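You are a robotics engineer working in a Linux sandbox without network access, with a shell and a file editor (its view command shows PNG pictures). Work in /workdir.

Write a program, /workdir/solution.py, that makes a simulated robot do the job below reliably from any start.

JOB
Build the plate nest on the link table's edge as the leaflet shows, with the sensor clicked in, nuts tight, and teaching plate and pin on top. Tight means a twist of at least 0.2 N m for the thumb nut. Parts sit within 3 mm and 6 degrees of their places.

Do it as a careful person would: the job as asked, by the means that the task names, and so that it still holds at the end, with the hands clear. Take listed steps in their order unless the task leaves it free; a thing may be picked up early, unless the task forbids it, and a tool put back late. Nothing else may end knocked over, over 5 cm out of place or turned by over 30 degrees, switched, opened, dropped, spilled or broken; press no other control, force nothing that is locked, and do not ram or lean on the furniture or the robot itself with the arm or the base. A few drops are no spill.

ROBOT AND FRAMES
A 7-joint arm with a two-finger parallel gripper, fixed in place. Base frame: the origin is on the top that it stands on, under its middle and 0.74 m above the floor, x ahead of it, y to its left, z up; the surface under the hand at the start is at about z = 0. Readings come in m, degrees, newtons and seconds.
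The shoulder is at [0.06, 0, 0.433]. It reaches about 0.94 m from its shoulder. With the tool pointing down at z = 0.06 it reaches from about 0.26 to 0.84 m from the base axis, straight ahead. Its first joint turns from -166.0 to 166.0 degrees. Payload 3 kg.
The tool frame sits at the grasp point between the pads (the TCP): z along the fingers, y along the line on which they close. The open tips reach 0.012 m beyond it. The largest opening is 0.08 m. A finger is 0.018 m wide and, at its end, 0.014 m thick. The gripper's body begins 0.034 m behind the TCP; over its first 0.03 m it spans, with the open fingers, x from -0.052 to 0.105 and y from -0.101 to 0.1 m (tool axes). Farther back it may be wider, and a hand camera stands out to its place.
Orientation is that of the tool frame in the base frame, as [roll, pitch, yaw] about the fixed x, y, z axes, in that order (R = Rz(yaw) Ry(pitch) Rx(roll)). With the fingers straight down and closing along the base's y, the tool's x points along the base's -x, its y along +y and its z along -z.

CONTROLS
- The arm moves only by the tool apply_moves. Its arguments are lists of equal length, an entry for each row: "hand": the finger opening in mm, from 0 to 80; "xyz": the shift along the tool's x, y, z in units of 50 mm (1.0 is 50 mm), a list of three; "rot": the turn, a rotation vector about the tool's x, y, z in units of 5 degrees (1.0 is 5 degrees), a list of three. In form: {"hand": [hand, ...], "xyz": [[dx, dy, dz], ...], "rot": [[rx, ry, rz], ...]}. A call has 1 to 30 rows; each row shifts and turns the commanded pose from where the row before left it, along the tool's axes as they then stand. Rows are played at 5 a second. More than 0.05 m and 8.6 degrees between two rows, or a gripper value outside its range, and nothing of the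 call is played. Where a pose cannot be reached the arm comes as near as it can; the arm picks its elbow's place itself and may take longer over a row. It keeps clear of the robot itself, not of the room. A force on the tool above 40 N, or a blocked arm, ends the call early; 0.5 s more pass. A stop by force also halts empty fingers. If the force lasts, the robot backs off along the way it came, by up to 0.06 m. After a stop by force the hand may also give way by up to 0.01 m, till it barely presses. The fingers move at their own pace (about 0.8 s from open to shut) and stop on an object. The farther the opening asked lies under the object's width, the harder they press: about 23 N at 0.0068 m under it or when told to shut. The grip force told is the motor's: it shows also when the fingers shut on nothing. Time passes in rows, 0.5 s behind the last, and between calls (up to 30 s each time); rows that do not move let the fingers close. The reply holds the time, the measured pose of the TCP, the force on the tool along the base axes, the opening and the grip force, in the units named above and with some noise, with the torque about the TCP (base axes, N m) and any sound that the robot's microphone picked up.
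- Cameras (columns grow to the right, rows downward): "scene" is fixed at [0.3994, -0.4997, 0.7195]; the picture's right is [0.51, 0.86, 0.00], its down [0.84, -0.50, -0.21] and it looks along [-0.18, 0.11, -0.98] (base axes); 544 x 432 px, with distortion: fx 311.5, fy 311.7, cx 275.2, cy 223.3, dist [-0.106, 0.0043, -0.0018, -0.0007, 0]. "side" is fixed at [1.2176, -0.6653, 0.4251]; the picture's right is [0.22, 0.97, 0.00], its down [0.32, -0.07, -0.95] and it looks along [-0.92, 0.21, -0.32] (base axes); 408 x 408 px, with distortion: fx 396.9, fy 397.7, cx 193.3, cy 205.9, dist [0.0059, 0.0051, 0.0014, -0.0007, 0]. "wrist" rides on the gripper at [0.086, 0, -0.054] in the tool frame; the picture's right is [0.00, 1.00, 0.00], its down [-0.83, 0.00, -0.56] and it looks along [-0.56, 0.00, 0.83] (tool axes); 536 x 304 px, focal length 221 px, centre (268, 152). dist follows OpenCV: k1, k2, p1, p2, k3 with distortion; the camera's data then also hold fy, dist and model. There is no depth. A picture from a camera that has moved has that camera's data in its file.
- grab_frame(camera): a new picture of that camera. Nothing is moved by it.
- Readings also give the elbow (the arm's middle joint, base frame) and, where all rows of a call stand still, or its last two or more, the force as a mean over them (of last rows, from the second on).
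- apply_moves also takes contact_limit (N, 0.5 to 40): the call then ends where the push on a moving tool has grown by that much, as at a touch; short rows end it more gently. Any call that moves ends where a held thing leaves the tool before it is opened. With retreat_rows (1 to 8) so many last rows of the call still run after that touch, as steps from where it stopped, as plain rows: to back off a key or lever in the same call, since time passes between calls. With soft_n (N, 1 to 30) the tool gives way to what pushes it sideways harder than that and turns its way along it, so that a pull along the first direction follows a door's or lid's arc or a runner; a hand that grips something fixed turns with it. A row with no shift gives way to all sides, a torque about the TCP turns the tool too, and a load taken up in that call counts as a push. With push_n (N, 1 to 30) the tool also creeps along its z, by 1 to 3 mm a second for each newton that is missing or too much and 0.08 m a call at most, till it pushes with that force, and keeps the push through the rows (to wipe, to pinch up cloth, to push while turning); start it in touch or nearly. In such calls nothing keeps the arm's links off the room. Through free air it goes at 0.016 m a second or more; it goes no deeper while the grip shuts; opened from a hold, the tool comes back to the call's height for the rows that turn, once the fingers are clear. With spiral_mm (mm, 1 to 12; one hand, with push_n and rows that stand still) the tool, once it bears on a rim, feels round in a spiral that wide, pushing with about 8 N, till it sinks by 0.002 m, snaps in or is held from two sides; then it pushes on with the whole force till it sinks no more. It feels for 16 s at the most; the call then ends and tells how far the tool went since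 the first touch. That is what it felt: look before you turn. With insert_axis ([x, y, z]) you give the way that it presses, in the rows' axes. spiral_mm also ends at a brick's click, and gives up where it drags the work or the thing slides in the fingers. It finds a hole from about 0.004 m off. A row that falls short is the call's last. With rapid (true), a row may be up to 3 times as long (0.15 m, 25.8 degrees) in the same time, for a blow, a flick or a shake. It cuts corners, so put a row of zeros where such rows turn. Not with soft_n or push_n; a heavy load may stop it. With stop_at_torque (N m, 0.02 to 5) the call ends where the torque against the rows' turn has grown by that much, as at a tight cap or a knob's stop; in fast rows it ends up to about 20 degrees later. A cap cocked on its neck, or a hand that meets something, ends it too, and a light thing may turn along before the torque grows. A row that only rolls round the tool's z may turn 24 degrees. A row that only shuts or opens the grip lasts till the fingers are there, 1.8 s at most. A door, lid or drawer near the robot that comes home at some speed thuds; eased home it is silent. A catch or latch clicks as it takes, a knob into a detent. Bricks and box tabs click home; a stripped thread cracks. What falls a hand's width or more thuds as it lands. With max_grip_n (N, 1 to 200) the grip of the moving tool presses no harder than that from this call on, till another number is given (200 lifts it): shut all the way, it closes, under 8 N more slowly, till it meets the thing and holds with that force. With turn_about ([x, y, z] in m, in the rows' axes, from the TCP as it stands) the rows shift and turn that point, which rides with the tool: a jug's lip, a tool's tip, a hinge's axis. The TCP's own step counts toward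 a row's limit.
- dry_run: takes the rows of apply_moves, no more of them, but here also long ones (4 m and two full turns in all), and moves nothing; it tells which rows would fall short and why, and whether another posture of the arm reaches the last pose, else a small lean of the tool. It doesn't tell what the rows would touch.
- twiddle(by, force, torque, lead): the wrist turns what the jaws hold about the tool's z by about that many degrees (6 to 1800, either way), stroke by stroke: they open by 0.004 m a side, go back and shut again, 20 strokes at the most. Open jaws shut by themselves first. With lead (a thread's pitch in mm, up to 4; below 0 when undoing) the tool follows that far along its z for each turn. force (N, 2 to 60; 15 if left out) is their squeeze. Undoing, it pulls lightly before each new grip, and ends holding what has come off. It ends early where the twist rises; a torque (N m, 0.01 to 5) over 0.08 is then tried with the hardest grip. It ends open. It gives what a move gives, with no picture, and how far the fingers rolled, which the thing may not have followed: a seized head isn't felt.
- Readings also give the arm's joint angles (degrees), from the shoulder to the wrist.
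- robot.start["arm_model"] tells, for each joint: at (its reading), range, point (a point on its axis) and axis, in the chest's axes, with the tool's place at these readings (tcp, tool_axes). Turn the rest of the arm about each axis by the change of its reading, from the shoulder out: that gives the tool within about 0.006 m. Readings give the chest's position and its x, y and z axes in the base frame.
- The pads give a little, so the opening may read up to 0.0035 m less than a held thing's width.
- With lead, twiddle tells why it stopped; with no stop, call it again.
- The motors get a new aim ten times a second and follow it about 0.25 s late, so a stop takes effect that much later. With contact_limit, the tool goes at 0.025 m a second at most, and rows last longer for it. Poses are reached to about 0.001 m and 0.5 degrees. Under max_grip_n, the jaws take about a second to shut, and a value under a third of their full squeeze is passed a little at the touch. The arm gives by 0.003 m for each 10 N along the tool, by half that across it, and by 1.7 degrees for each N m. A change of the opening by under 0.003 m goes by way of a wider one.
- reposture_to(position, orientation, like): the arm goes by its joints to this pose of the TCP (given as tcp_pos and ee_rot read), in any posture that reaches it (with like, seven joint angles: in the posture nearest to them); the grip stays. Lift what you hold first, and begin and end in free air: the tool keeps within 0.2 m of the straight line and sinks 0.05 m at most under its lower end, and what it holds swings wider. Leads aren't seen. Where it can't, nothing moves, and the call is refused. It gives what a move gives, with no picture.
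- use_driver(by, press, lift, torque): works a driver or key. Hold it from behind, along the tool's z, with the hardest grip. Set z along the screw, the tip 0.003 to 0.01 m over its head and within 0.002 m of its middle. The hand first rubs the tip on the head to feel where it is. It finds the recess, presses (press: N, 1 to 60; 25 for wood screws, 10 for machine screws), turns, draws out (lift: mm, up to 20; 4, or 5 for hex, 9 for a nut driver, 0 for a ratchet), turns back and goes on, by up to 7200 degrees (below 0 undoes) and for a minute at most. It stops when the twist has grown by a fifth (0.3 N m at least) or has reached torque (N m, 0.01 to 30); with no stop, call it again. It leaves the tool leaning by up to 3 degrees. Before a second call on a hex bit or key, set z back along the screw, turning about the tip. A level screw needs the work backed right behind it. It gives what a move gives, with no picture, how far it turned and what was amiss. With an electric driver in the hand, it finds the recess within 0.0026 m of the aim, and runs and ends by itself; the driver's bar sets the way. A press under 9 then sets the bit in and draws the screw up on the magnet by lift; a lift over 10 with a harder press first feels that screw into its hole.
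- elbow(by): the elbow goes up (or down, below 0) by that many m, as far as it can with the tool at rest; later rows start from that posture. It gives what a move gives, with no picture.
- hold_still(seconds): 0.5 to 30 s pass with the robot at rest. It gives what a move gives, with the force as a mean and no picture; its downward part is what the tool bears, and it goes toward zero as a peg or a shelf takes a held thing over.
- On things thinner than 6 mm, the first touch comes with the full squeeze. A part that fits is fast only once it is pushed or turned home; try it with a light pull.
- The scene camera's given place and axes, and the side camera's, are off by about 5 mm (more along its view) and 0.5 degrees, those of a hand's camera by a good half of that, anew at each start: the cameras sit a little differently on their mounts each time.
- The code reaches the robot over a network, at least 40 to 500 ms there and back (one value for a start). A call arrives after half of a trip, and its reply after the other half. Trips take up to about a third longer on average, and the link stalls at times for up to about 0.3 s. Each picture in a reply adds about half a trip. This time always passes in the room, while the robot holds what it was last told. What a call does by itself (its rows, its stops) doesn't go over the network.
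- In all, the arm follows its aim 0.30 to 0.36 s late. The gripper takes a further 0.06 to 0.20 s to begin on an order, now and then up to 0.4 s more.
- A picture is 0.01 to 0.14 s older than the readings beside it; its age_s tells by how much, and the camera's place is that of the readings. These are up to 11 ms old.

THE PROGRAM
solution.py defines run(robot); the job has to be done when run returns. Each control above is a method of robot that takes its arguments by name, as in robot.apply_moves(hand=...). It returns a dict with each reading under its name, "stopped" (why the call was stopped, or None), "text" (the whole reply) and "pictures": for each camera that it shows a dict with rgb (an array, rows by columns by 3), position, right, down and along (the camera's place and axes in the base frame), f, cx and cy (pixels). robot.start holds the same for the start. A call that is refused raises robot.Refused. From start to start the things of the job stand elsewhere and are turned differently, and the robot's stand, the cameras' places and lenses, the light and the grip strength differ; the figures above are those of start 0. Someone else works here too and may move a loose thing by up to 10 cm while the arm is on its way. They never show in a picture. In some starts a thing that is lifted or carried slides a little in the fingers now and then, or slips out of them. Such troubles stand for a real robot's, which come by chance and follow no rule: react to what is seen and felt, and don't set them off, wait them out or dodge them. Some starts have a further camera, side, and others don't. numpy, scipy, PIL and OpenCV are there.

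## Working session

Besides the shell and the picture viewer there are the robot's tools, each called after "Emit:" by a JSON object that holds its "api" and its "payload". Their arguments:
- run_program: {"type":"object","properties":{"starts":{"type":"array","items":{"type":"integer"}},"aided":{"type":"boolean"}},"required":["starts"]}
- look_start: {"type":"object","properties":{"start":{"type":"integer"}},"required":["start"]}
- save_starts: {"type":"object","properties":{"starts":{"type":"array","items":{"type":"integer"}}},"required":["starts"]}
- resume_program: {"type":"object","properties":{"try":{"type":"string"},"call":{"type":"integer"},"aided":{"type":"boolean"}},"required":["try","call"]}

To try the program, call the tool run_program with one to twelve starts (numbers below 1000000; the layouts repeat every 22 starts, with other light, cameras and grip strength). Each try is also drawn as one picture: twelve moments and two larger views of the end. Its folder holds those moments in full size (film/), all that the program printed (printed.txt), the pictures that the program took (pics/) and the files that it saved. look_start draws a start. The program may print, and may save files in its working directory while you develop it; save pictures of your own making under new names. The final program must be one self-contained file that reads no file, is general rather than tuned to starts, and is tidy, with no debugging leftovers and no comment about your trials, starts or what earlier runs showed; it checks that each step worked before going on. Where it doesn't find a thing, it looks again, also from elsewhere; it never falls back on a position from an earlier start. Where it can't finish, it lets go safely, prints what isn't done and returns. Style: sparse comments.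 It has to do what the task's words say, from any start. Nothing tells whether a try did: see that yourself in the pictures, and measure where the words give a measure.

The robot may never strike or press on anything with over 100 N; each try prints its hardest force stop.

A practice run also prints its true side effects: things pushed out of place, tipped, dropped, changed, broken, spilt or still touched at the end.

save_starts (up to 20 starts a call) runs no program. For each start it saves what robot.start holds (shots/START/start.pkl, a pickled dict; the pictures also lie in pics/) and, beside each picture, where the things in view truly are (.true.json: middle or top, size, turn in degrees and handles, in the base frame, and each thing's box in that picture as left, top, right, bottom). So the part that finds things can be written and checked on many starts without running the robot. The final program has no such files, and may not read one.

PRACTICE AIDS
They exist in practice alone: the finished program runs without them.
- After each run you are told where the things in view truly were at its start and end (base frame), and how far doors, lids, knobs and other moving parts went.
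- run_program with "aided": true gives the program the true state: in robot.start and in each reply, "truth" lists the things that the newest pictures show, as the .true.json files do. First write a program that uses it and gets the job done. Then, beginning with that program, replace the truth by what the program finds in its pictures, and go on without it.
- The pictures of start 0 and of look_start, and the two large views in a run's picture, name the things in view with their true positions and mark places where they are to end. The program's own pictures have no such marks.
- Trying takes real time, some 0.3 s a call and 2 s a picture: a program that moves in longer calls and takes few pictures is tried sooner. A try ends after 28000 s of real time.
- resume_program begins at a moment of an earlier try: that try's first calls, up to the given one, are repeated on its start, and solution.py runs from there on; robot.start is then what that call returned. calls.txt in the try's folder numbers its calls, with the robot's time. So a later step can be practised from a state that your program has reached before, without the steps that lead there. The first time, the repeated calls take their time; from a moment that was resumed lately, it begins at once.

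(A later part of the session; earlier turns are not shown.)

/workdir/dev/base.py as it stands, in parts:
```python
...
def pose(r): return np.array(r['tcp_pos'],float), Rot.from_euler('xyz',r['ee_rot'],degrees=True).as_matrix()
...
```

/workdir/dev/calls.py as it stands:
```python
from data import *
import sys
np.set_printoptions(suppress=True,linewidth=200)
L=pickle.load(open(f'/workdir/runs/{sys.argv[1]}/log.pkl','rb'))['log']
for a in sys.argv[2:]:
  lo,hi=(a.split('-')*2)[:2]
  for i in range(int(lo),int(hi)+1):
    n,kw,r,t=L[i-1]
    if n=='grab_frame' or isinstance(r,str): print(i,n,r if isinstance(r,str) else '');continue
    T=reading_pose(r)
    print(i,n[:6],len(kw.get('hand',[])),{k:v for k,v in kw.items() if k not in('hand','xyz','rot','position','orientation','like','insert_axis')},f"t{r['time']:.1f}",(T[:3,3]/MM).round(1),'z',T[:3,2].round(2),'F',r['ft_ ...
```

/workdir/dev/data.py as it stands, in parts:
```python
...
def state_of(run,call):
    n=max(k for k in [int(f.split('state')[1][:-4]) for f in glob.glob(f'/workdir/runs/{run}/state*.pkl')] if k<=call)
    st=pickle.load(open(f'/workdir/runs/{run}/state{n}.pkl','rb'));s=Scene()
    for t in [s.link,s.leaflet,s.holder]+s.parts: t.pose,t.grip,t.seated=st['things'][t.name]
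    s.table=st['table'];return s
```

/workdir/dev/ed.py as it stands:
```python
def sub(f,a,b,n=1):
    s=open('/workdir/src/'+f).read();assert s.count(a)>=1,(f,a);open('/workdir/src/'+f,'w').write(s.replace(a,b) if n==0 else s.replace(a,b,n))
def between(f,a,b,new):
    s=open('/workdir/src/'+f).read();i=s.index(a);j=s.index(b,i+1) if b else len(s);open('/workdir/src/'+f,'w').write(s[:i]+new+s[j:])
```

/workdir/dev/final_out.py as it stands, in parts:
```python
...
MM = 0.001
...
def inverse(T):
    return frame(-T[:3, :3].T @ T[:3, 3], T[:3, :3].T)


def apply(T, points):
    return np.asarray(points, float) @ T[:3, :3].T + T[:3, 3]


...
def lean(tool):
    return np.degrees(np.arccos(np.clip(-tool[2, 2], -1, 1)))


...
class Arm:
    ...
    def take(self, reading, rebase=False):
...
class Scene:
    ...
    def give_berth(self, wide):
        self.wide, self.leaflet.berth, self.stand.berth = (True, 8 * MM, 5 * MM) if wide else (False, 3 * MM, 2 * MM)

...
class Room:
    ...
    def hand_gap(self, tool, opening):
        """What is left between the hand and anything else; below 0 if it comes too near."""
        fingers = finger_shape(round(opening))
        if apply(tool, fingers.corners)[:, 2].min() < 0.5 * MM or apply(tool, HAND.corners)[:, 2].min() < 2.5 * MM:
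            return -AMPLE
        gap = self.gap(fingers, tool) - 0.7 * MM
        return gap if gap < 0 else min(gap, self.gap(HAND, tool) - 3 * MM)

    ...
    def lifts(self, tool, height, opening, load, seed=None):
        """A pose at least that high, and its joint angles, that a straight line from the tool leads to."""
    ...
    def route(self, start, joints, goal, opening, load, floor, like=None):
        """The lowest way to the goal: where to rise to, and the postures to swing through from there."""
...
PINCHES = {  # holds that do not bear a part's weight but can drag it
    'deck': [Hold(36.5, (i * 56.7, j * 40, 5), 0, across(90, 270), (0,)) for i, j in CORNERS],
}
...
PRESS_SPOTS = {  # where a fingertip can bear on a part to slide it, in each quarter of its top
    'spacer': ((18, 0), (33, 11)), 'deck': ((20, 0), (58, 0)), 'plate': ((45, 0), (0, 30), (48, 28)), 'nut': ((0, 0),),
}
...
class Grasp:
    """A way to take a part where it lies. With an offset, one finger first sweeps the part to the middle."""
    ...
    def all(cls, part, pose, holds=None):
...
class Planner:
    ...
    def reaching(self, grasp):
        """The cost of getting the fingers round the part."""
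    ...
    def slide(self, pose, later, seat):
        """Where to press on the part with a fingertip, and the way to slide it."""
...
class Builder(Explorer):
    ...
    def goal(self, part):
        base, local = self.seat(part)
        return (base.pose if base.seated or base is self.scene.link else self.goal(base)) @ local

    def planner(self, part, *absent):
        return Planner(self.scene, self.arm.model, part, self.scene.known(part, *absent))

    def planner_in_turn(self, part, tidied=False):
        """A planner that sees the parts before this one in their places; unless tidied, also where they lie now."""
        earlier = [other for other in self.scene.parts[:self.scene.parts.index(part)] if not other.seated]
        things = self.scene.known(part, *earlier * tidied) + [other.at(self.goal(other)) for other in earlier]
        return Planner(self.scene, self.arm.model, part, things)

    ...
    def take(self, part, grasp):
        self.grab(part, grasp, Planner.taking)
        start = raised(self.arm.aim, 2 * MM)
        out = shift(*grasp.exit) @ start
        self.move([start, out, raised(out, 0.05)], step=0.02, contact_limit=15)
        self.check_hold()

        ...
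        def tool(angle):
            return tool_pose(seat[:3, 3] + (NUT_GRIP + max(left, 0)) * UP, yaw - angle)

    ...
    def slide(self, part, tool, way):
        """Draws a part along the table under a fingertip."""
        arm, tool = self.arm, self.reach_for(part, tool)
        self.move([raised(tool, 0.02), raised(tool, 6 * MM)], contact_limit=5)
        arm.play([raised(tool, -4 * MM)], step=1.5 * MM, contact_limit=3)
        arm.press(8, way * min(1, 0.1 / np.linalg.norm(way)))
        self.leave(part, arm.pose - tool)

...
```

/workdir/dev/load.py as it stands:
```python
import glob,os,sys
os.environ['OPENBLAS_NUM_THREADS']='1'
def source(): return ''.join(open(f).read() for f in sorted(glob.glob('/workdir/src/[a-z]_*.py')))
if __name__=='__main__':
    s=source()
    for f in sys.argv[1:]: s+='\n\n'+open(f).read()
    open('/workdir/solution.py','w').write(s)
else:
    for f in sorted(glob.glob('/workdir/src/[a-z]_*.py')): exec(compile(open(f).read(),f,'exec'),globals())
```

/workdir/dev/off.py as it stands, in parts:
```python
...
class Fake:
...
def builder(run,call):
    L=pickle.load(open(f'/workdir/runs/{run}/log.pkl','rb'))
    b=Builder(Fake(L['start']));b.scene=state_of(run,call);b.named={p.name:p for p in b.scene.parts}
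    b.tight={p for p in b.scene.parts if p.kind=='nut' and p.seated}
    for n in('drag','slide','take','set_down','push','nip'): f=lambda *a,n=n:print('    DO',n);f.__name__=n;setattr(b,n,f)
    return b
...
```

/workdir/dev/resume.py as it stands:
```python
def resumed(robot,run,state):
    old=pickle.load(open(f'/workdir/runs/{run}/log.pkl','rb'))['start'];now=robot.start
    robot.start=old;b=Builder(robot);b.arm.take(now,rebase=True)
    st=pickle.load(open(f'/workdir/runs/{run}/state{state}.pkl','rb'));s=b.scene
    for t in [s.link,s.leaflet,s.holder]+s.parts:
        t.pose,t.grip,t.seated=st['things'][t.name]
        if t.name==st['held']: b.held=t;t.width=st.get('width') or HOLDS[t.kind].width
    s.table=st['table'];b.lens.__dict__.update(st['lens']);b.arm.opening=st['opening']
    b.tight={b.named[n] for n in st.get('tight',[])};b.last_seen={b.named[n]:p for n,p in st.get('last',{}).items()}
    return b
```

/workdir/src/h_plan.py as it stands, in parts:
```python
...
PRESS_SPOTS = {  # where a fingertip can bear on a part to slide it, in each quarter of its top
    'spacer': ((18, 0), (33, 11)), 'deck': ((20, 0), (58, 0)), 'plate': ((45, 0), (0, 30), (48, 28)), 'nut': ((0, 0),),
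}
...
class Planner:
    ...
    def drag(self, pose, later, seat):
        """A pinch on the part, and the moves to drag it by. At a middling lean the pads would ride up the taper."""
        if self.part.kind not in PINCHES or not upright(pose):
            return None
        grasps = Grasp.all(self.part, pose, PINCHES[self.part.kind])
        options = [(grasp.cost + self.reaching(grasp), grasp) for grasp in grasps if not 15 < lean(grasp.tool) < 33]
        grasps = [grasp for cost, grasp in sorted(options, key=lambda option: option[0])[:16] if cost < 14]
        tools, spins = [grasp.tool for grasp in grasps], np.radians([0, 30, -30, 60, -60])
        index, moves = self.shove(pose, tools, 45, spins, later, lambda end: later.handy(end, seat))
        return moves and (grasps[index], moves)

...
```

```bash
cd /workdir && cat dev/off.py | head -60; cat > dev/t37.py <<'E'
from off import *
import off
run='030_start132'
b=builder(run,28);p=b.named['deck'];p.pose=np.load('/tmp/deck132.npy')
print(p.pose.round(3))
for spots in (((20, 0), (58, 0)),((20, 0), (58, 0),(59,42))):
    PRESS_SPOTS['deck']=spots
    for wide in (True,False):
        b.scene.give_berth(wide)
        now,later=b.planner(p),b.planner_in_turn(p)
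        t=time.time();s=now.slide(p.pose,later,b.goal(p))
        print(spots,wide,s and (round(lean(s[0])),(apply(inverse(p.pose),s[0][:3,3])/MM).round(),(s[1]/MM).round()),round(time.time()-t,1))
E
python3 dev/t37.py
```

```text
from data import *
import load,time
def note(*a): print('   ',*a)
def twist_of(a,b,part): return ((apply(a,part.shape.centre)-apply(b,part.shape.centre))/MM).round(1).tolist()
load.note=note;load.twist_of=twist_of
class Fake:
    Refused=Exception
    def __init__(s,start): s.start=start
def builder(run,call):
    L=pickle.load(open(f'/workdir/runs/{run}/log.pkl','rb'))
    b=Builder(Fake(L['start']));b.scene=state_of(run,call);b.named={p.name:p for p in b.scene.parts}
    b.tight={p for p in b.scene.parts if p.kind=='nut' and p.seated}
    for n in('drag','slide','take','set_down','push','nip'): f=lambda *a,n=n:print('    DO',n);f.__name__=n;setattr(b,n,f)
    return b
def stuck(run,call,name,calls):
    b=builder(run,call);p=b.named[name];f=f'/tmp/pose_{run}_{call}.npy'
    if not os.path.exists(f):
        p.pose=None;V=[view_of(run,c) for c in calls]
        np.save(f,next(x for x in b.scene.fits(p,V,True,V[-1].on_plane(V[-1].centre,0)[0]) if x.likely and b.scene.room_for(p,x.pose)).pose)
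    p.pose=np.load(f);return b,p
CASES=[('021_start21',52,'sensor',(49,51)),('021_start8',753,'pin',(750,752)),('021_start19',99,'spacer',(96,98)),('021_start8',37,'sensor',(34,36))]
[[ 0.997 -0.072 -0.     0.053]
 [ 0.072  0.997 -0.    -0.14 ]
 [ 0.     0.     1.    -0.   ]
 [ 0.     0.     0.     1.   ]]
((20, 0), (58, 0)) True None 0.2
((20, 0), (58, 0)) False None 0.3
((20, 0), (58, 0), (59, 42)) True (24, array([-58., -39.,  24.]), array([ -38., -125.,    0.])) 3.4
((20, 0), (58, 0), (59, 42)) False (24, array([-58., -39.,  24.]), array([ -50., -100.,    0.])) 2.8
```

```bash
cd /workdir && python3 - <<'E'
exec(open('/workdir/dev/ed.py').read())
sub('h_plan.py',"'deck': ((20, 0), (58, 0)), 'plate': ((45, 0), (0, 30), (48, 28)), 'nut': ((0, 0),),","'deck': ((20, 0), (58, 0), (59, 42)), 'plate': ((45, 0), (0, 30), (48, 28)),\n    'nut': ((0, 0),),")
sub('h_plan.py',"if not 15 < lean(grasp.tool) < 33]","if lean(grasp.tool) < 15]")
sub('h_plan.py',"At a middling lean the pads would ride up the taper.","Leaning pads would ride up the taper.")
E
grep -n "59, 42\|< 15\]" src/h_plan.py; python3 dev/load.py dev/resume.py dev/x_132.py dev/rec.py
```

```text
42:    'spacer': ((18, 0), (33, 11)), 'deck': ((20, 0), (58, 0), (59, 42)), 'plate': ((45, 0), (0, 30), (48, 28)),
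288:        options = [(grasp.cost + self.reaching(grasp), grasp) for grasp in grasps if lean(grasp.tool) < 15]
```

Emit:
{"api": "resume_program", "payload": {"try": "030_start132", "call": 28}}

```text
start 132: the program ran to its end; ended at 248 s after 83 calls; force stops 1, the hardest at 40 N; side effects: none; picture: runs/033_start132/film.png
truly, at the start (base frame, m): height spacer middle [0.059, -0.31, 0.009], turned -179.0 degrees; nest deck middle [0.035, -0.192, 0.005], turned -176.0 degrees; corner guide middle [0.68, -0.52, 0.022], turned -105.0 degrees; corner guide middle [0.622, -0.535, 0.022], turned -26.0 degrees; corner guide middle [0.426, -0.524, 0.022], turned -104.0 degrees; corner guide middle [0.471, -0.556, 0.022], turned -5.0 degrees; teaching plate middle [0.542, -0.298, 0.015], turned -16.0 degrees; teaching pin middle [0.398, -0.444, 0.025], turned -105.0 degrees; plate sensor middle [0.727, -0.307, 0.018], turned 177.0 degrees; thumb nut middle [0.203, -0.487, 0.009], turned 57.0 degrees; thumb nut middle [0.366, -0.393, 0.009], turned -44.0 degrees; leaflet middle [0.368, -0.11, 0.133], turned -2.0 degrees
truly, at the end (base frame, m): height spacer middle [0.3, -0.35, 0.061], turned -180.0 degrees; nest deck middle [0.019, -0.167, 0.005], turned -176.0 degrees; corner guide middle [0.68, -0.52, 0.022], turned -105.0 degrees; corner guide middle [0.622, -0.535, 0.022], turned -26.0 degrees; corner guide middle [0.426, -0.524, 0.022], turned -104.0 degrees; corner guide middle [0.471, -0.556, 0.022], turned -5.0 degrees; teaching plate middle [0.542, -0.298, 0.015], turned -16.0 degrees; teaching pin middle [0.398, -0.444, 0.025], turned -105.0 degrees; plate sensor middle [0.3, -0.35, 0.063], turned -152.0 degrees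; thumb nut middle [0.203, -0.487, 0.009], turned 57.0 degrees; thumb nut middle [0.3, -0.52, 0.009], turned 60.0 degrees; leaflet middle [0.368, -0.11, 0.133], turned -2.0 degrees; parts holder middle [0.6, -0.43, 0.01], turned 0.0 degrees
Trying again: the held thing left the tool.
Trying again: there is no free way for the arm.
Trying again: there is no free way for the arm.
Trying again: there is no free way for the arm.
Trying again: there is no free way for the arm.
Trying again: there is no free way for the arm.
Trying again: there is no free way for the arm.
Trying again: there is no free way for the arm.
Trying again: there is no free way for the arm.
Trying again: there is no free way for the arm.
Trying again: there is no free way for the arm.
Trying again: there is no free way for the arm.
Trying again: there is no free way for the arm.
Trying again: there is no free way for the arm.
Trying again: there is no free way for the arm.
Trying again: there is no free way for the arm.
Trying again: there is no free way for the arm.
Trying again: there is no free way for the arm.
Trying again: there is no free way for the arm.
Trying again: there is no free way for the arm.
Trying again: there is no free way for the arm.
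Trying again: there is no free way for the arm.
Trying again: there is no free way for the arm.
Trying again: there is no free way for the arm.
Trying again: there is no free way for the arm.
Trying again: there is no free way for the arm.
Trying again: there is no free way for the arm.
Trying again: there is no free way for the arm.
Trying again: there is no free way for the arm.
Trying again: there is no free way for the arm.
Trying again: there is no free way for the arm.
Stop the deck could not be fitted
cpu 36 real 206 calls 83
```

```bash
cd /workdir && sed -e 's/np.float64//g' runs/033*/notes.txt | cut -c1-220 | head -90; cat runs/033*/calls.txt | tail -40 | cut -c1-200
```

```text
[3] deck e0.68 c0.65 px894 at [  51.9 -141.4   -0. ] up1.00
[5] deck e0.72 c0.68 px1365 at [  52.  -141.5   -0. ] up1.00
[5] OUT deck inf None None
[5] NUDGE deck slide (24, array([-150., -125.,    0.]))
[8] hover deck e0.68 c0.69 px1070 at [  52.1 -141.1   -0. ] up1.00 1 [ 0.1  0.4 -0. ]
[11] STOP apply_moves stopped in row 6: the force on the tool changed by as much as was asked; the commanded pose now lies on the row's line, as far along as the 
[12] STOP apply_moves stopped in row 20: the force on the tool passed its limit at 40 N (the readings are from after the stop); the commanded pose is now the meas
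[12] slid [-41.6 -34.4   0.8] [-150. -125.    0.]
[13] OUT first nut 3.6 (False, (20, -3, 0), 0.0) None
[17] hover first nut e0.50 c0.96 px160 at [ 366.1 -392.3    0. ] up1.00 1 [ 0.3  0.1 -0. ]
[19] at first nut e0.53 c0.97 px218 at [ 3.661e+02 -3.924e+02 -1.000e-01] up1.00 [ 0.  -0.1 -0.1] arm [-0.4  4.1  0.2]
[20] gap 25.8 21.2
[25] grip  e0.50 [-0.2, 0.0, -0.1, -0.0, -0.1, -0.0] e0.48 [-1.2, 0.0, 0.6, -0.0, -0.3, -0.0] e0.50 [-0.1, 0.0, -0.2, -0.0, -0.1, -0.0]
[27] STOP apply_moves stopped in row 7: the force on the tool changed by as much as was asked; the commanded pose now lies on the row's line, as far along as the 
[27] down [-0.4 -0.3 -0.1]
[33] deck e0.75 c0.80 px1016 at [  18.7 -168.    -0. ] up1.00
[35] deck e0.78 c0.77 px1791 at [  18.8 -168.    -0. ] up1.00
[35] PLAN sensor 0.4 ((0, 0, 0), 0.0)
[39] hover sensor e0.60 c0.92 px194 at [ 727.5 -306.8    0. ] up1.00 1 [-0.6 -0.4 -0. ]
[41] at sensor e0.57 c0.95 px507 at [ 7.278e+02 -3.068e+02 -5.000e-01] up1.00 [ 0.2 -0.1 -0.5] arm [ 0.5  2.6 -1.6]
[42] gap 15.2 20.8
[48] grip  e0.32 [-0.4, 0.0, -0.1, 0.1, -0.2, -0.0] e0.25 [-0.2, 0.0, 1.2, 0.2, -0.0, -0.0] e0.37 [2.2, -0.0, -2.0, 0.0, -5.5, 0.0]
[48] base link table e0.70 c0.79 px1399 at [ 300.4 -349.7   -0.6] up1.00 [ 0.5  0.2 -0.5]
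[50] STOP apply_moves stopped in row 4: it sank and bears again, or is held from two sides; the commanded pose is now the measured one
[50] press [ 1.  -0.2  0.3] ['snap']
[53] seat sensor e0.49 c0.92 px163 at [ 299.8 -349.9   44.8] up1.00 [-0.2  0.  -0.1] 0.4 proud e0.27 [-0.1 -0.   2.8]
[53] PLAN spacer 0.5 ((0, 0, 0), 0.0)
[56] hover spacer e0.79 c0.97 px585 at [  58.3 -309.7   -0. ] up1.00 1 [-0.9  0.1 -0. ]
[58] at spacer e0.77 c0.92 px1324 at [  58.6 -309.4   -0.5] up1.00 [ 0.3  0.2 -0.5] arm [2.2 1.7 1.8]
[59] gap 43.6 21.0
[62] STOP reposture_to the held thing left the tool; the commanded pose is now the measured one
[62] TROUBLE the held thing left the tool
[65] seat spacer e0.27 c0.00 px357 at [ 299.9 -350.4   52.1] up1.00 [-0.1 -0.4  0.4] 0.3 proud e0.39 [-0.8  0.3 24.6]
[65] in seat? e0.27 c0.00 px357 at [ 299.9 -350.4   52.1] up1.00
[65] spacer e0.72 c0.93 px267 at [ 195.3 -353.2   43.8] up1.00
[67] spacer e0.72 c0.96 px805 at [ 195.6 -353.1   44.8] up1.00
[67] PLAN spacer 2.5 ((0, 0, 0), 0.0)
[70] hover spacer e0.78 c0.97 px583 at [ 195.3 -353.3   44.8] up1.00 1 [-0.4 -0.2 -0. ]
[72] at spacer e0.73 c0.88 px1340 at [ 195.1 -353.4   44.7] up1.00 [-0.1 -0.1 -0.1] arm [1.8 1.1 1.2]
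[73] gap 44.1 20.9
[77] grip  e0.73 [0.2, 0.1, 0.0, -0.1, -0.2, -0.0] e0.74 [0.1, 0.1, 0.1, -0.1, -0.2, -0.0] e0.73 [0.1, 0.1, 0.0, -0.1, -0.2, -0.0]
[77] base link table e0.66 c0.82 px919 at [ 300.3 -349.6   -1. ] up1.00 [ 0.4  0.2 -0.9]
[79] STOP apply_moves stopped in row 4: it sank and bears again, or is held from two sides; the commanded pose is now the measured one
[79] press [-0.2 -0.3  0.7] []
[82] seat spacer e0.52 c0.97 px495 at [ 300.  -350.3   51.6] up1.00 [ 0.  -0.3 -0.2] 0.2 proud e0.57 [-0.4  0.   3.2]
[82] PLAN deck inf None
[82] OUT deck inf None ('drag', ((-56.7, -40, 5), ((1.0), (-1.8369701987210297e-16), (0.0)), -10, 0, 0), [-62.5, -187.5, 0.0, -0.0, 0.0, -30.0])
[82] TROUBLE there is no free way for the arm
[82] PLAN deck inf None
[82] OUT deck inf None ('drag', ((-56.7, -40, 5), ((1.0), (-1.8369701987210297e-16), (0.0)), -10, 0, 0), [-62.5, -187.5, 0.0, -0.0, 0.0, -30.0])
[82] TROUBLE there is no free way for the arm
[82] PLAN deck inf None
[82] OUT deck inf None ('drag', ((-56.7, -40, 5), ((1.0), (-1.8369701987210297e-16), (0.0)), -10, 0, 0), [-62.5, -187.5, 0.0, -0.0, 0.0, -30.0])
[82] TROUBLE there is no free way for the arm
[82] PLAN deck inf None
[82] OUT deck inf None ('drag', ((-56.7, -40, 5), ((1.0), (-1.8369701987210297e-16), (0.0)), -10, 0, 0), [-62.5, -187.5, 0.0, -0.0, 0.0, -30.0])
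[82] TROUBLE there is no free way for the arm
[82] PLAN deck inf None
[82] OUT deck inf None ('drag', ((-56.7, -40, 5), ((1.0), (-1.8369701987210297e-16), (0.0)), -10, 0, 0), [-62.5, -187.5, 0.0, -0.0, 0.0, -30.0])
[82] TROUBLE there is no free way for the arm
[82] PLAN deck inf None
[82] OUT deck inf None ('drag', ((-56.7, -40, 5), ((1.0), (-1.8369701987210297e-16), (0.0)), -10, 0, 0), [-62.5, -187.5, 0.0, -0.0, 0.0, -30.0])
[82] TROUBLE there is no free way for the arm
[82] PLAN deck inf None
[82] OUT deck inf None ('drag', ((-56.7, -40, 5), ((1.0), (-1.8369701987210297e-16), (0.0)), -10, 0, 0), [-62.5, -187.5, 0.0, -0.0, 0.0, -30.0])
[82] TROUBLE there is no free way for the arm
[82] PLAN deck inf None
[82] OUT deck inf None ('drag', ((-56.7, -40, 5), ((1.0), (-1.8369701987210297e-16), (0.0)), -10, 0, 0), [-62.5, -187.5, 0.0, -0.0, 0.0, -30.0])
[82] TROUBLE there is no free way for the arm
[82] PLAN deck inf None
[82] OUT deck inf None ('drag', ((-56.7, -40, 5), ((1.0), (-1.8369701987210297e-16), (0.0)), -10, 0, 0), [-62.5, -187.5, 0.0, -0.0, 0.0, -30.0])
[82] TROUBLE there is no free way for the arm
[82] PLAN deck inf None
[82] OUT deck inf None ('drag', ((-56.7, -40, 5), ((1.0), (-1.8369701987210297e-16), (0.0)), -10, 0, 0), [-62.5, -187.5, 0.0, -0.0, 0.0, -30.0])
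[82] TROUBLE there is no free way for the arm
[82] PLAN deck inf None
[82] OUT deck inf None ('drag', ((-56.7, -40, 5), ((1.0), (-1.8369701987210297e-16), (0.0)), -10, 0, 0), [-62.5, -187.5, 0.0, -0.0, 0.0, -30.0])
[82] TROUBLE there is no free way for the arm
[82] PLAN deck inf None
[82] OUT deck inf None ('drag', ((-56.7, -40, 5), ((1.0), (-1.8369701987210297e-16), (0.0)), -10, 0, 0), [-62.5, -187.5, 0.0, -0.0, 0.0, -30.0])
[82] TROUBLE there is no free way for the arm
[82] PLAN deck inf None
[82] OUT deck inf None ('drag', ((-56.7, -40, 5), ((1.0), (-1.8369701987210297e-16), (0.0)), -10, 0, 0), [-62.5, -187.5, 0.0, -0.0, 0.0, -30.0])
[82] TROUBLE there is no free way for the arm
[82] PLAN deck inf None
[82] OUT deck inf None ('drag', ((-56.7, -40, 5), ((1.0), (-1.8369701987210297e-16), (0.0)), -10, 0, 0), [-62.5, -187.5, 0.0, -0.0, 0.0, -30.0])
[82] TROUBLE there is no free way for the arm
[82] PLAN deck inf None
[82] OUT deck inf None ('drag', ((-56.7, -40, 5), ((1.0), (-1.8369701987210297e-16), (0.0)), -10, 0, 0), [-62.5, -187.5, 0.0, -0.0, 0.0, -30.0])
[82] TROUBLE there is no free way for the arm
72 150.2 s apply_moves
73 152.4 s reposture_to
74 154.5 s reposture_to
75 156.3 s apply_moves
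76 156.5 s grab_frame
77 158.6 s apply_moves
78 165.2 s apply_moves
79 166.5 s apply_moves
80 168.2 s apply_moves
81 168.5 s grab_frame
82 170.6 s apply_moves
83 172.9 s reposture_to
84 173.1 s grab_frame
85 177.1 s apply_moves
86 177.4 s grab_frame
87 180.0 s apply_moves
88 183.4 s apply_moves
89 184.7 s apply_moves
90 187.3 s reposture_to
91 189.4 s apply_moves
92 191.4 s reposture_to
93 191.7 s grab_frame
94 195.1 s reposture_to
95 195.3 s grab_frame
96 199.4 s apply_moves
97 201.2 s reposture_to
98 201.4 s grab_frame
99 205.4 s apply_moves
100 205.7 s grab_frame
101 208.1 s apply_moves
102 211.6 s apply_moves
103 212.8 s apply_moves
104 214.3 s reposture_to
105 214.6 s grab_frame
106 216.6 s apply_moves
107 222.9 s apply_moves
108 224.8 s apply_moves
109 226.6 s apply_moves
110 226.8 s grab_frame
111 248.3 s apply_moves
```

```bash
cd /workdir && cat src/f_room.py src/g_look.py
```

```text
# ---------------------------------------------------------------- free space

AMPLE = 20 * MM


class Room:
    """The space that the known things leave for the arm."""

    def __init__(self, things, model):
        self.things, self.model = things, model
        self.skins = [apply(t.pose, t.skin) for t in things]
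        self.low = np.array([skin.min(0) - t.berth for skin, t in zip(self.skins, things)])
        self.high = np.array([skin.max(0) + t.berth for skin, t in zip(self.skins, things)])

    def _near(self, low, high):
        index = np.flatnonzero(np.all((self.low < high + AMPLE) & (self.high > low - AMPLE), axis=1))
        return [(self.things[i], self.skins[i]) for i in index]

    def gap(self, shape, pose):
        """The distance from a shape to the nearest thing, up to AMPLE."""
        corners, to_local, gap = apply(pose, shape.corners), inverse(pose), AMPLE
        for thing, skin in self._near(corners.min(0), corners.max(0)):
            local = to_local[:3, :3] @ skin.T + to_local[:3, 3:]
            beyond = np.maximum(shape.low[:, None] - local, local - shape.high[:, None]).max(0)
            local = local[:, beyond < gap + thing.berth]
            if local.size:
                gap = min(gap, shape.depth(local.T).min() - thing.berth)
        return gap

    def hand_gap(self, tool, opening):
        """What is left between the hand and anything else; below 0 if it comes too near."""
        fingers = finger_shape(round(opening))
        if apply(tool, fingers.corners)[:, 2].min() < 0.5 * MM or apply(tool, HAND.corners)[:, 2].min() < 2.5 * MM:
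            return -AMPLE
        gap = self.gap(fingers, tool) - 0.7 * MM
        return gap if gap < 0 else min(gap, self.gap(HAND, tool) - 3 * MM)

    def arm_clear(self, joints):
        centres, radii = self.model.links(joints)
        return np.all(centres[:, 2] > radii + 0.01) and all(
            np.all(t.bulk.depth(apply(inverse(t.pose), centres)) > radii)
            for t, _ in self._near((centres - radii[:, None]).min(0), (centres + radii[:, None]).max(0)))

    def posture(self, tool, seed=None, flip=0):
        """Joint angles that reach the pose with the arm clear, or None."""
        joints = self.model.reach(tool, flip) if seed is None else self.model.solve(tool, seed, slack=3.5 * DEG)
        return joints if joints is not None and self.arm_clear(joints) else None

    def margin(self, tool, opening, load):
        gap = self.hand_gap(tool, opening)
        return gap if load is None or gap < 0 else min(gap, self.gap(load.shape, tool @ load.grip))

    def line_clear(self, start, end, opening, load):
        """Whether a straight move keeps its distance, as far as its ends allow."""
        count = int(distance(start, end) / 0.015) + 2
        margins = [self.margin(blend(start, end, i / count), opening, load) for i in range(count + 1)]
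        return min(margins[1:-1]) > min(margins[0], margins[-1], 5 * MM) - 1 * MM

    def swing_clear(self, start, end, opening, load, floor):
        count = int(np.abs(end - start) @ [0.8, 0.8, 0.6, 0.5, 0.25, 0.25, 0.15] / 0.025) + 1
        for i in sorted(range(count + 1), key=lambda i: abs(i - count / 2)):
            joints = start + (end - start) * i / count
            tool = self.model.forward(joints)[0]
            if tool[2, 3] < floor or self.margin(tool, opening, load) < 12 * MM or not self.arm_clear(joints):
                return False
        return True

    def lifts(self, tool, height, opening, load, seed=None):
        """A pose at least that high, and its joint angles, that a straight line from the tool leads to."""
        outward = (tool[:3, 3] - self.model.shoulder) * (1, 1, 0)
        radius, rise = np.linalg.norm(outward), max(height - tool[2, 3], 0)
        ease = np.clip(np.clip(radius, 0.36, 0.7) - radius, -rise, rise) * unit(outward)
        for move in [np.zeros(3), ease, -0.8 * rise * tool[:3, 2] * (1, 1, 0)] + compass(0.7 * rise, 8 * (rise > 0.05)):
            pose = shift(*move) @ raised(tool, rise)
            joints = self.posture(pose, seed) if self.margin(pose, opening, load) > 12 * MM else None
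            if joints is not None and (not rise or self.line_clear(tool, pose, opening, load)):
                return pose, joints
        return None

    def route(self, start, joints, goal, opening, load, floor, like=None):
        """The lowest way to the goal: where to rise to, and the postures to swing through from there."""
        for height in (0.0, 0.12, 0.15, 0.19, 0.24, 0.29, 0.34, 0.38):
            first = self.lifts(start, max(height, floor), opening, load, joints)
            last = first and self.lifts(goal, max(height, floor), opening, load, like)
            if last and self.swing_clear(first[1], last[1], opening, load, max(floor - 0.025, 0.07)):
                swing = last[1] - first[1]
                hops = int(np.abs(swing) @ [1, 0.5, 1, 0.3, 0.2, 0.2, 0.1] / (75 * DEG)) + 1
                postures = [first[1] + swing * i / hops for i in range(1, hops)]
                return first[0], [(self.model.forward(q)[0], q) for q in postures] + [last]
        return None


# ---------------------------------------------------------------- moving about and looking

PATIENCE = 100  # pictures for one part


class Trouble(Exception):
    """A step went wrong and has to be begun afresh."""


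class Replan(Exception):
    """Things do not lie quite as the plan had them."""


class Hopeless(Exception):
    """The job cannot be finished."""


class Explorer:
    """Moves the hand through free space and keeps the scene up to date from its pictures."""

    def __init__(self, robot):
        self.robot, self.arm, self.lens, self.scene = robot, Arm(robot), Lens(), Scene()
        self.optics = robot.start['pictures']['wrist']
        self.overview = View(robot.start['pictures']['scene'], Lens(), self.arm.pose, self.arm.gap, fixed=True)
        self.scene.add_table(self.overview)
        self.views, self.held, self.last_seen, self.patience = [], None, {}, PATIENCE

    def room(self, *but):
        return Room(self.scene.known(self.held, *but), self.arm.model)

    def floor(self):
        """Until the tall things are known the hand stays above them."""
        return 0.33 if self.scene.leaflet.pose is None or self.scene.link.pose is None else 0.0

    def travel(self, goal, opening=None, like=None):
        arm = self.arm
        opening = arm.opening if opening is None else opening
        width = arm.gap if self.held else max(opening, arm.gap)
        route = self.room().route(arm.pose, arm.joints, goal, width, self.held, self.floor(), like)
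        if route is None:
            raise Trouble('there is no free way for the arm')
        rise, swings = route
        if distance(rise, arm.pose) > 2 * MM or opening != arm.opening:
            self.move([rise], opening)
        for pose, joints in swings:
            try:
                arm.reposture(pose, joints)
            except self.robot.Refused:
                between = [arm.model.forward(q)[0] for q in np.linspace(arm.joints, joints, 9)[1:-1]]
                arm.play(between + [pose] * 3, step=0.03)
            if arm.reading['stopped'] or distance(arm.pose, pose) > 0.02:
                arm.aim = arm.pose
                raise Trouble(arm.complaint())
        if distance(arm.aim, goal) > 0.1 * MM:
            self.move([goal] * 3)

    def move(self, poses, opening=None, **options):
        if not self.arm.play(poses, opening, **options):
            raise Trouble(self.arm.complaint())

    def look(self):
        self.patience -= 1
        if self.patience < 0:
            raise Hopeless('more looking brings nothing')
        if self.held:
            self.held.pose = self.arm.pose @ self.held.grip
        picture = self.robot.grab_frame(camera='wrist')['pictures']['wrist']
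        view = View(picture, self.lens, self.arm.pose, self.arm.gap + 2 * bool(self.held))
        self.views = self.views[-19:] + [view]
        return view

    def viewpoints(self, aim, ranges):
        """Sights of a point from all round."""
        for span, pitch, yaw in itertools.product(ranges, (30, 5), range(0, 360, 40)):
            camera = self.lens.camera(tool_pose((0, 0, 0), yaw * DEG, pitch * DEG))
            place = aim - span * unit(camera[:3, 2] - 0.12 * camera[:3, 1]) - camera[:3, 3]
            place[2] = max(place[2], self.floor())
            tool = tool_pose(place, yaw * DEG, pitch * DEG)
            yield Sight(self.optics, self.lens.camera(tool), tool, 80)

    def visit(self, sights, worth):
        """Takes a picture from the best of the sights that the arm can get to."""
        room, options = self.room(), []
        for value, sight in sorted(((worth(s), s) for s in sights), key=lambda pair: -pair[0]):
            joints = room.posture(sight.tool) if value > 0 and room.hand_gap(sight.tool, 80) > 14 * MM else None
            if joints is not None:
                options.append((value / (1 + 0.08 * np.abs(joints - self.arm.joints).sum()), sight.tool))
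            if len(options) == 8:
                break
        for _, tool in sorted(options, key=lambda option: -option[0]):
            if room.route(self.arm.pose, self.arm.joints, tool, 80, None, self.floor()):
                self.travel(tool, 80)
                return self.look()
        return None

    def look_closer(self, thing):
        spots, others = apply(thing.pose, thing.spots), self.scene.known(thing)
        before = [unit(view.eye - thing.centre) for view in self.views if view.shows(spots, others).mean() > 0.5]

        def worth(sight):
            ray = sight.eye - thing.centre
            novelty = min([np.linalg.norm(unit(ray) - earlier) for earlier in before] + [0.6])
            return sight.shows(spots, others).mean() ** 2 * (0.2 + novelty) / np.linalg.norm(ray)

        span = 0.15 + 1.5 * thing.shape.radius
        return self.visit(self.viewpoints(thing.centre, (span, span + 0.06)), worth)

    def look_further(self, centre, radius, span):
        """Looks at the stretch of table that has been seen least."""
        scene, shoulder = self.scene, self.arm.model.shoulder
        cells = disc(0.9, 0.03) + (shoulder[0], shoulder[1], 0.015)
        cells = cells[scene.inland(cells) > 0]
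        for thing in scene.known():
            cells = cells[thing.bulk.depth(apply(inverse(thing.pose), cells)) > 3 * MM]
        tall = [t for t in scene.known() if t.shape.radius > 0.12]

        def seen(sight):
            return sight.shows(cells, tall) * (0.4 / np.linalg.norm(cells - sight.eye, axis=1)) ** 2

        need = np.exp(-1.5 * sum(map(seen, self.views), np.zeros(len(cells))))
        need /= 1 + (np.linalg.norm((cells - centre)[:, :2], axis=1) / radius) ** 4
        cells, need = cells[need > 0.03 * need.max()], need[need > 0.03 * need.max()]
        nearby = np.linalg.norm(cells[::3, None] - cells, axis=2) < 0.35 * span
        aims = distinct(cells[::3][np.argsort(-(nearby @ need))], 0.4 * span)[:3]
        sights = [sight for aim in aims for sight in self.viewpoints(aim, [span])]
        return self.visit(sights, lambda sight: need @ np.minimum(seen(sight), 1))

    def locate(self, thing, fits, fallen):
        """Gives a thing the best place that the pictures offer, and tells how well it fits."""
        key = thing.kind, thing.colour
        if key not in fits:
            views = self.views + [self.overview] * (thing is self.scene.leaflet)
            fits[key] = self.scene.fits(thing, views, fallen, self.last_seen.get(thing))
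        for fit in fits[key]:
            if fit.likely and self.scene.room_for(thing, fit.pose):
                thing.pose = fit.pose
                return fit
        return None

    def confirm(self, thing, fits, fallen):
        """Finds a thing; where the pictures leave a doubt it looks from nearer."""
        doubted = []
        for _ in range(4):
            thing.pose = None
            fit = self.locate(thing, fits, fallen)
            note(thing, fit)
            if fit is None or sum(distance(fit.pose, pose) < 0.012 for pose in doubted) > 1:
                return
            if fit.sure and (doubted or upright(fit.pose) and not fallen):
                return
            doubted.append(fit.pose)
            if self.look_closer(thing):
                fits.clear()
            elif fit.sure or thing not in self.scene.parts or (fallen and thing not in self.last_seen):
                return
            elif fallen:
                self.scene.letdowns += [(thing.kind, thing.centre)] * 3
            else:
                break
        thing.pose = None

    def survey(self, things, centre, radius, fallen=False):
        """Looks over the table till these things are found, or more pictures bring nothing."""
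        for count in range(14):
            fits = {}
            for thing in self.scene.missing():
                if thing in things and self.views:
                    self.confirm(thing, fits, thing in self.scene.parts and (fallen or count % 3 == 2))
            if all(thing.pose is not None for thing in things):
                return True
            wide = count % 4 == 3 if fallen else count < 6
            view = self.look_further(centre, radius * (1 + count / 6), 0.4 if wide or self.floor() else 0.23)
            if view:
                self.scene.add_table(view)
        return False

    def explore(self):
        scene, leaflet = self.scene, self.scene.leaflet
        guess = max(scene.link_fits([self.overview]), key=lambda fit: fit.score, default=None)
        centre = guess.pose[:3, 3] if guess and guess.likely else self.arm.pose[:3, 3]
        note('guess', guess)
        if not self.survey([scene.link, leaflet], centre, 0.3):
            raise Trouble('the link table and the leaflet were not both found')
        self.calibrate()
        self.survey(scene.missing(), scene.link.centre, 0.42)
        leaflet.pose = polish(leaflet, leaflet.pose, self.views, scene.known(leaflet), LYING, spread=4).pose

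    def calibrate(self):
        """Learns how the camera sits from pictures of the link table with only the last joint turned."""
        link, views, room = self.scene.link, [], self.room()
        place = apply(link.pose, (0, 0, 0.155))
        outward = np.arctan2(*(place - self.arm.model.shoulder)[1::-1])
        for roll in (-190, -100, -10, 80):
            tool = tool_pose(place, outward + (180 - roll) * DEG)
            if room.hand_gap(tool, 80) > 13 * MM and room.posture(tool) is not None:
                self.travel(tool, 80)
                views.append(self.look())
        for spread in (12, 20, 8):
            calibrate(self.lens, link, views, self.scene.known(link), spread)
            if Fit(link, link.pose, views, self.scene.known(link)).edge > 0.45:
                break
        for view in self.views:
            view.place(self.lens.camera(view.tool))
        note('mount', (self.lens.mount[:3] / MM).round(2), (self.lens.mount[3:] / DEG).round(2), [Fit(link, link.pose, [view], self.scene.known(link)) for view in views])
```

View /workdir/runs/033_start132/film.png

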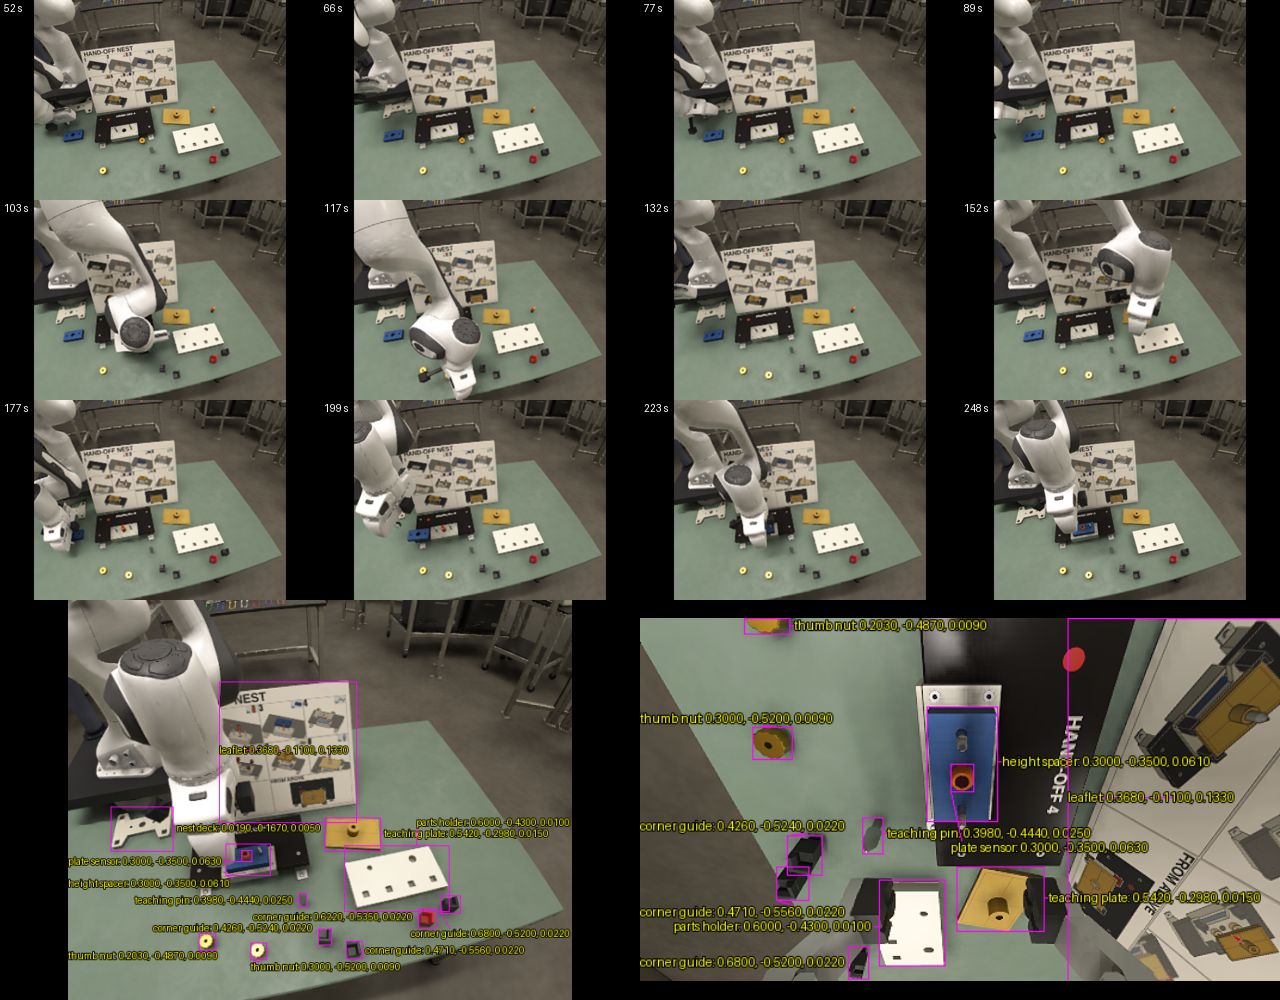

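```bash
cd /workdir && python3 dev/calls.py 033_start132 8-14 | cut -c1-420; cat > dev/t38.py <<'E'
from off import *
run='033_start132'
L=pickle.load(open(f'/workdir/runs/{run}/log.pkl','rb'))
L0=pickle.load(open(f'/workdir/runs/030_start132/log.pkl','rb'))
b=Builder(Fake(L0['start']));b.scene=state_of(run,82);b.named={p.name:p for p in b.scene.parts}
b.arm.take(L['log'][80][2],rebase=True)
p=b.named['deck']
now,later=b.planner(p),b.planner_in_turn(p)
G=Grasp.all(p,p.pose,PINCHES['deck'])
room=b.room()
for g in G:
    c=g.cost+now.reaching(g)
    if c<np.inf:
        h=g.tool@g.approach[0]
        print(g.family[0],np.round(g.family[1]),g.family[2],round(c,1),g.like is not None,(h[:3,3]/MM).round(),g.opening,round(room.hand_gap(h,g.opening)/MM,1),[room.lifts(h,z,52,None,g.like) is not None for z in (0,.12,.15,.19,.24,.29,.34,.38)],room.route(b.arm.pose,b.arm.joints,h,52,None,0,g.like) is not None)
E
python3 dev/t38.py; cat src/e_find.py | sed -n 50,160p
```

```text
8 grab_frame 
9 apply_ 1 {} t73.2 [  -7.3 -210.9   83.1] z [ 0.07  0.4  -0.91] F [-0.2, 0.5, -0.8] T [-0.03, 0.0, -0.01] gap 0.0  
10 apply_ 3 {'contact_limit': 5} t76.6 [  -2.6 -183.7   29.9] z [ 0.07  0.4  -0.91] F [-0.2, 0.1, 0.9] T [0.0, 0.02, 0.0] gap 0.0  
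11 apply_ 7 {'contact_limit': 3} t78.6 [  -1.6 -184.5   24.9] z [ 0.07  0.4  -0.91] F [-0.2, -0.3, 0.1] T [-0.03, -0.01, -0.03] gap 0.0  stopped in row 6: the force on the tool changed by as much a
12 apply_ 29 {'push_n': 8} t83.3 [ -44.1 -218.9   25.1] z [ 0.07  0.4  -0.91] F [0.7, 0.9, 1.4] T [0.0, -0.06, -0.04] gap 0.8  stopped in row 20: the force on the tool passed its limit at
13 apply_ 5 {} t85.2 [ -46.4 -240.9   89.2] z [ 0.07  0.4  -0.91] F [0.4, -0.9, 0.7] T [0.02, -0.02, -0.03] gap 0.1  
14 apply_ 1 {} t89.3 [ -46.7 -239.1   89. ] z [ 0.07  0.4  -0.91] F [0.0, -0.4, -0.7] T [0.02, -0.01, 0.0] gap 40.0  
(-56.7, -40, 5) [ 1. -0.  0.] 0 5.4 True [ -35. -212.   79.] 50.5 17.0 [True, True, True, False, False, False, False, True] True
(-56.7, -40, 5) [ 1. -0.  0.] -5 5.8 True [ -34. -218.   80.] 50.5 17.0 [True, True, False, False, False, False, False, True] True
(-56.7, -40, 5) [ 1. -0.  0.] 5 5.8 True [ -35. -206.   80.] 50.5 12.9 [True, True, True, False, False, False, False, False] True
(-56.7, -40, 5) [ 1. -0.  0.] -10 6.3 True [ -34. -224.   80.] 50.5 17.0 [True, False, False, False, False, False, False, False] False
(-56.7, -40, 5) [ 1. -0.  0.] 10 6.6 True [ -36. -200.   80.] 50.5 5.4 [False, True, True, True, True, True, True, True] True
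(56.7, -40, 5) [ 1. -0.  0.] -20 5.6 False [  80. -227.   78.] 50.5 17.0 [True, True, True, True, True, True, True, True] True
(-56.7, -40, 5) [-1.  0.  0.] 20 6.1 False [ -33. -235.   78.] 50.5 17.0 [True, True, True, True, True, True, True, True] True
(-56.7, -40, 5) [ 1. -0.  0.] -20 4.6 False [ -33. -235.   78.] 50.5 17.0 [True, True, True, True, True, True, True, True] True
(56.7, -40, 5) [-1.  0.  0.] 30 8.6 False [  81. -238.   73.] 50.5 17.0 [True, True, True, True, True, True, True, True] True
(56.7, -40, 5) [ 1. -0.  0.] -30 8.8 False [  81. -238.   73.] 50.5 17.0 [True, True, True, True, True, True, True, True] True
(-56.7, -40, 5) [-1.  0.  0.] 30 5.6 False [ -32. -246.   73.] 50.5 17.0 [True, True, True, True, True, True, True, True] True
(-56.7, -40, 5) [ 1. -0.  0.] -30 5.7 False [ -32. -246.   73.] 50.5 17.0 [True, True, True, True, True, True, True, True] True
(-56.7, -40, 5) [-1.  0.  0.] 37 6.7 False [ -32. -253.   69.] 50.5 17.0 [True, True, True, True, True, True, True, True] True
(-56.7, -40, 5) [-1.  0.  0.] 44 8.1 False [ -31. -259.   64.] 50.5 17.0 [True, True, True, True, True, True, True, True] True

def best_way_round(thing, fit, views, others, leeway, handicap=0.0):
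    rivals = [polish(thing, pose, views, others, leeway, spread=3) for pose in thing.lookalikes(fit.pose)]
    return max([fit] + rivals, key=lambda rival: rival.score - handicap * (rival is not fit))


class Fit:
    """How well a pose agrees with the pictures: sure or likely when found; present or gone where it was expected."""

    def __init__(self, thing, pose, views, others):
        self.pose = pose
        self.edge, self.colour, self.pixels = judge(thing, pose, views, others)
        self.score = self.edge + 0.3 * self.colour
        self.sure = self.edge > 0.27 and self.pixels > 9000 * thing.shape.radius
        if thing.kind == 'sensor':
            lens = lens_agreement(thing, pose, views, others)
            self.score, self.sure = self.score + 0.25 * lens, self.sure and (lens > 0.15 or upright(pose))
        tinted = self.colour > (0.2 if thing.colour == 'steel' else 0.3)
        least = 0.24 if thing.colour == 'steel' and not upright(pose) else 0.14
        self.likely = (self.edge > least and tinted) or (self.sure and self.edge > 0.45 and thing.kind != 'guide')
        self.present = self.likely or (self.edge > 0.33 and self.pixels > 80)
        self.gone = self.edge < 0.12 and self.colour < 0.2

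    def __repr__(self):
        return f'e{self.edge:.2f} c{self.colour:.2f} px{self.pixels:.0f} at {(self.pose[:3, 3] / MM).round(1)} up{self.pose[2, 2]:.2f}'


def lens_agreement(sensor, pose, views, others):
    """Above 0 if the lens, darker than its rim or else glaring, shows at the end where this pose has it."""
    votes = [0.0]
    for view, (height, side) in itertools.product(views, ((0.0, -1), (sensor.shape.high[2], 1))):
        end = apply(pose, [(0, 0, height)])
        ray = view.eye - end[0]
        if side * unit(ray) @ pose[:3, 2] > 0.24 and np.linalg.norm(ray) < 0.33 and view.shows(end, others)[0]:
            rings = [view.project(end + np.array(compass(radius * MM, 8)) @ pose[:3, :3].T) for radius in (1.2, 6.3)]
            middle, rim = (np.log(np.median(sample(view.image, pixels)[0], 0) + (6, 6, 30)) for pixels in rings)
            votes.append(side * (2 * ramp(max(rim[0] - middle[0], middle[2] - rim[2]), 0.15, 0.4) - 1))
    return np.mean(votes)


def distinct(points, apart):
    kept = []
    for point in points:
        if all(np.linalg.norm(point - other) > apart for other in kept):
            kept.append(point)
    return kept


class Scene:
    """Where everything is believed to be."""

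    def __init__(self):
        self.link = Thing('link table', LINK, 'black')
        self.leaflet = Thing('leaflet', LEAFLET, 'white', bulk=LEAFLET_BULK)
        self.holder = Thing('parts holder', HOLDER, 'white')
        self.stand = Thing('stand', STAND, 'black')
        self.stand.pose = np.eye(4)
        self.parts = kit()
        self.table, self.letdowns, self.bumps = np.zeros((0, 2), np.float32), [], []
        self.give_berth(wide=True)

    def give_berth(self, wide):
        self.wide, self.leaflet.berth, self.stand.berth = (True, 8 * MM, 5 * MM) if wide else (False, 3 * MM, 2 * MM)

    def known(self, *but):
        things = [self.stand, self.leaflet, self.link, self.holder] + self.parts
        return [t for t in things if t.pose is not None and t not in but]

    def missing(self):
        parts = sorted(self.parts, key=lambda t: (t.colour == 'steel', t.colour == 'black', -t.shape.radius))
        return [t for t in [self.leaflet, self.link, self.holder] + parts if t.pose is None]

    def add_table(self, view):
        green = ((view.colours['table'] > 0.9) & ~view.mask([], 6)).astype(np.uint8)
        _, labels, stats, _ = cv2.connectedComponentsWithStats(cv2.erode(green, np.ones((5, 5), np.uint8)))
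        points = view.on_plane(np.argwhere((labels > 0) & (stats[labels, 4] > 2000))[:, ::-1], 0)[:, :2]
        points = np.vstack([self.table, points[np.linalg.norm(points, axis=1) < 1.3]])
        if len(points):
            self.table = cv2.convexHull(points.astype(np.float32))[:, 0]

    def inland(self, points):
        """Distance from the table's edge, below 0 beyond it."""
        inward = unit(np.roll(self.table, -1, 0) - self.table)[:, ::-1] * (-1, 1)
        return (np.atleast_2d(points)[:, :2] @ inward.T - np.sum(self.table * inward, 1)).min(1)

    def room_for(self, thing, pose):
        """Whether a thing could lie there: on the table, in nothing else and not right under the link table's top."""
        centre = apply(pose, thing.shape.centre)
        if sum(kind == thing.kind and np.linalg.norm(centre - place) < 0.015 for kind, place in self.letdowns) > 2:
            return False
        sunk = apply(pose, thing.shape.corners)[:, 2].min() < -4 * MM
        if sunk or (np.linalg.norm(centre[:2]) > 1.05 and thing in self.parts):
            return False
        over = np.maximum(centre, (-np.inf, -np.inf, 0.038))
        points = np.vstack([apply(pose, thinned(thing.skin, 300)), centre, over])
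        gaps = {t: t.bulk.depth(apply(inverse(t.pose), points)).min() + t.berth for t in self.known(thing)}
        gaps[self.stand] += min(0.2 * thing.shape.radius, 20 * MM)
        return self.inland(centre)[0] > -0.01 and min(gaps.values()) > -3.5 * MM

    def link_fits(self, views):
        """The link table shows by its red dot on black."""
        dot, seeds = np.array([-70, 72.1, LINK_Z]) * MM, []
        for view in views:
            dark = cv2.blur(view.colours['black'], (25, 25))
            red = (view.colours['red'] > 0.5) & ~view.mask(self.known())
            _, _, stats, middles = cv2.connectedComponentsWithStats(red.astype(np.uint8))
            for middle, area in zip(middles[1:], stats[1:, 4]):
                seed = view.on_plane(middle, dot[2])[0]
                size = area * (apply(view.inverse, seed)[2] / view.focal) ** 2 / (np.pi * (7 * MM) ** 2)
                if 0.3 < size < 8 and area > 3 and self.inland(seed)[0] > 0:
                    seeds.append((-sample(dark, middle[None, None])[0, 0], tuple(seed)))
```

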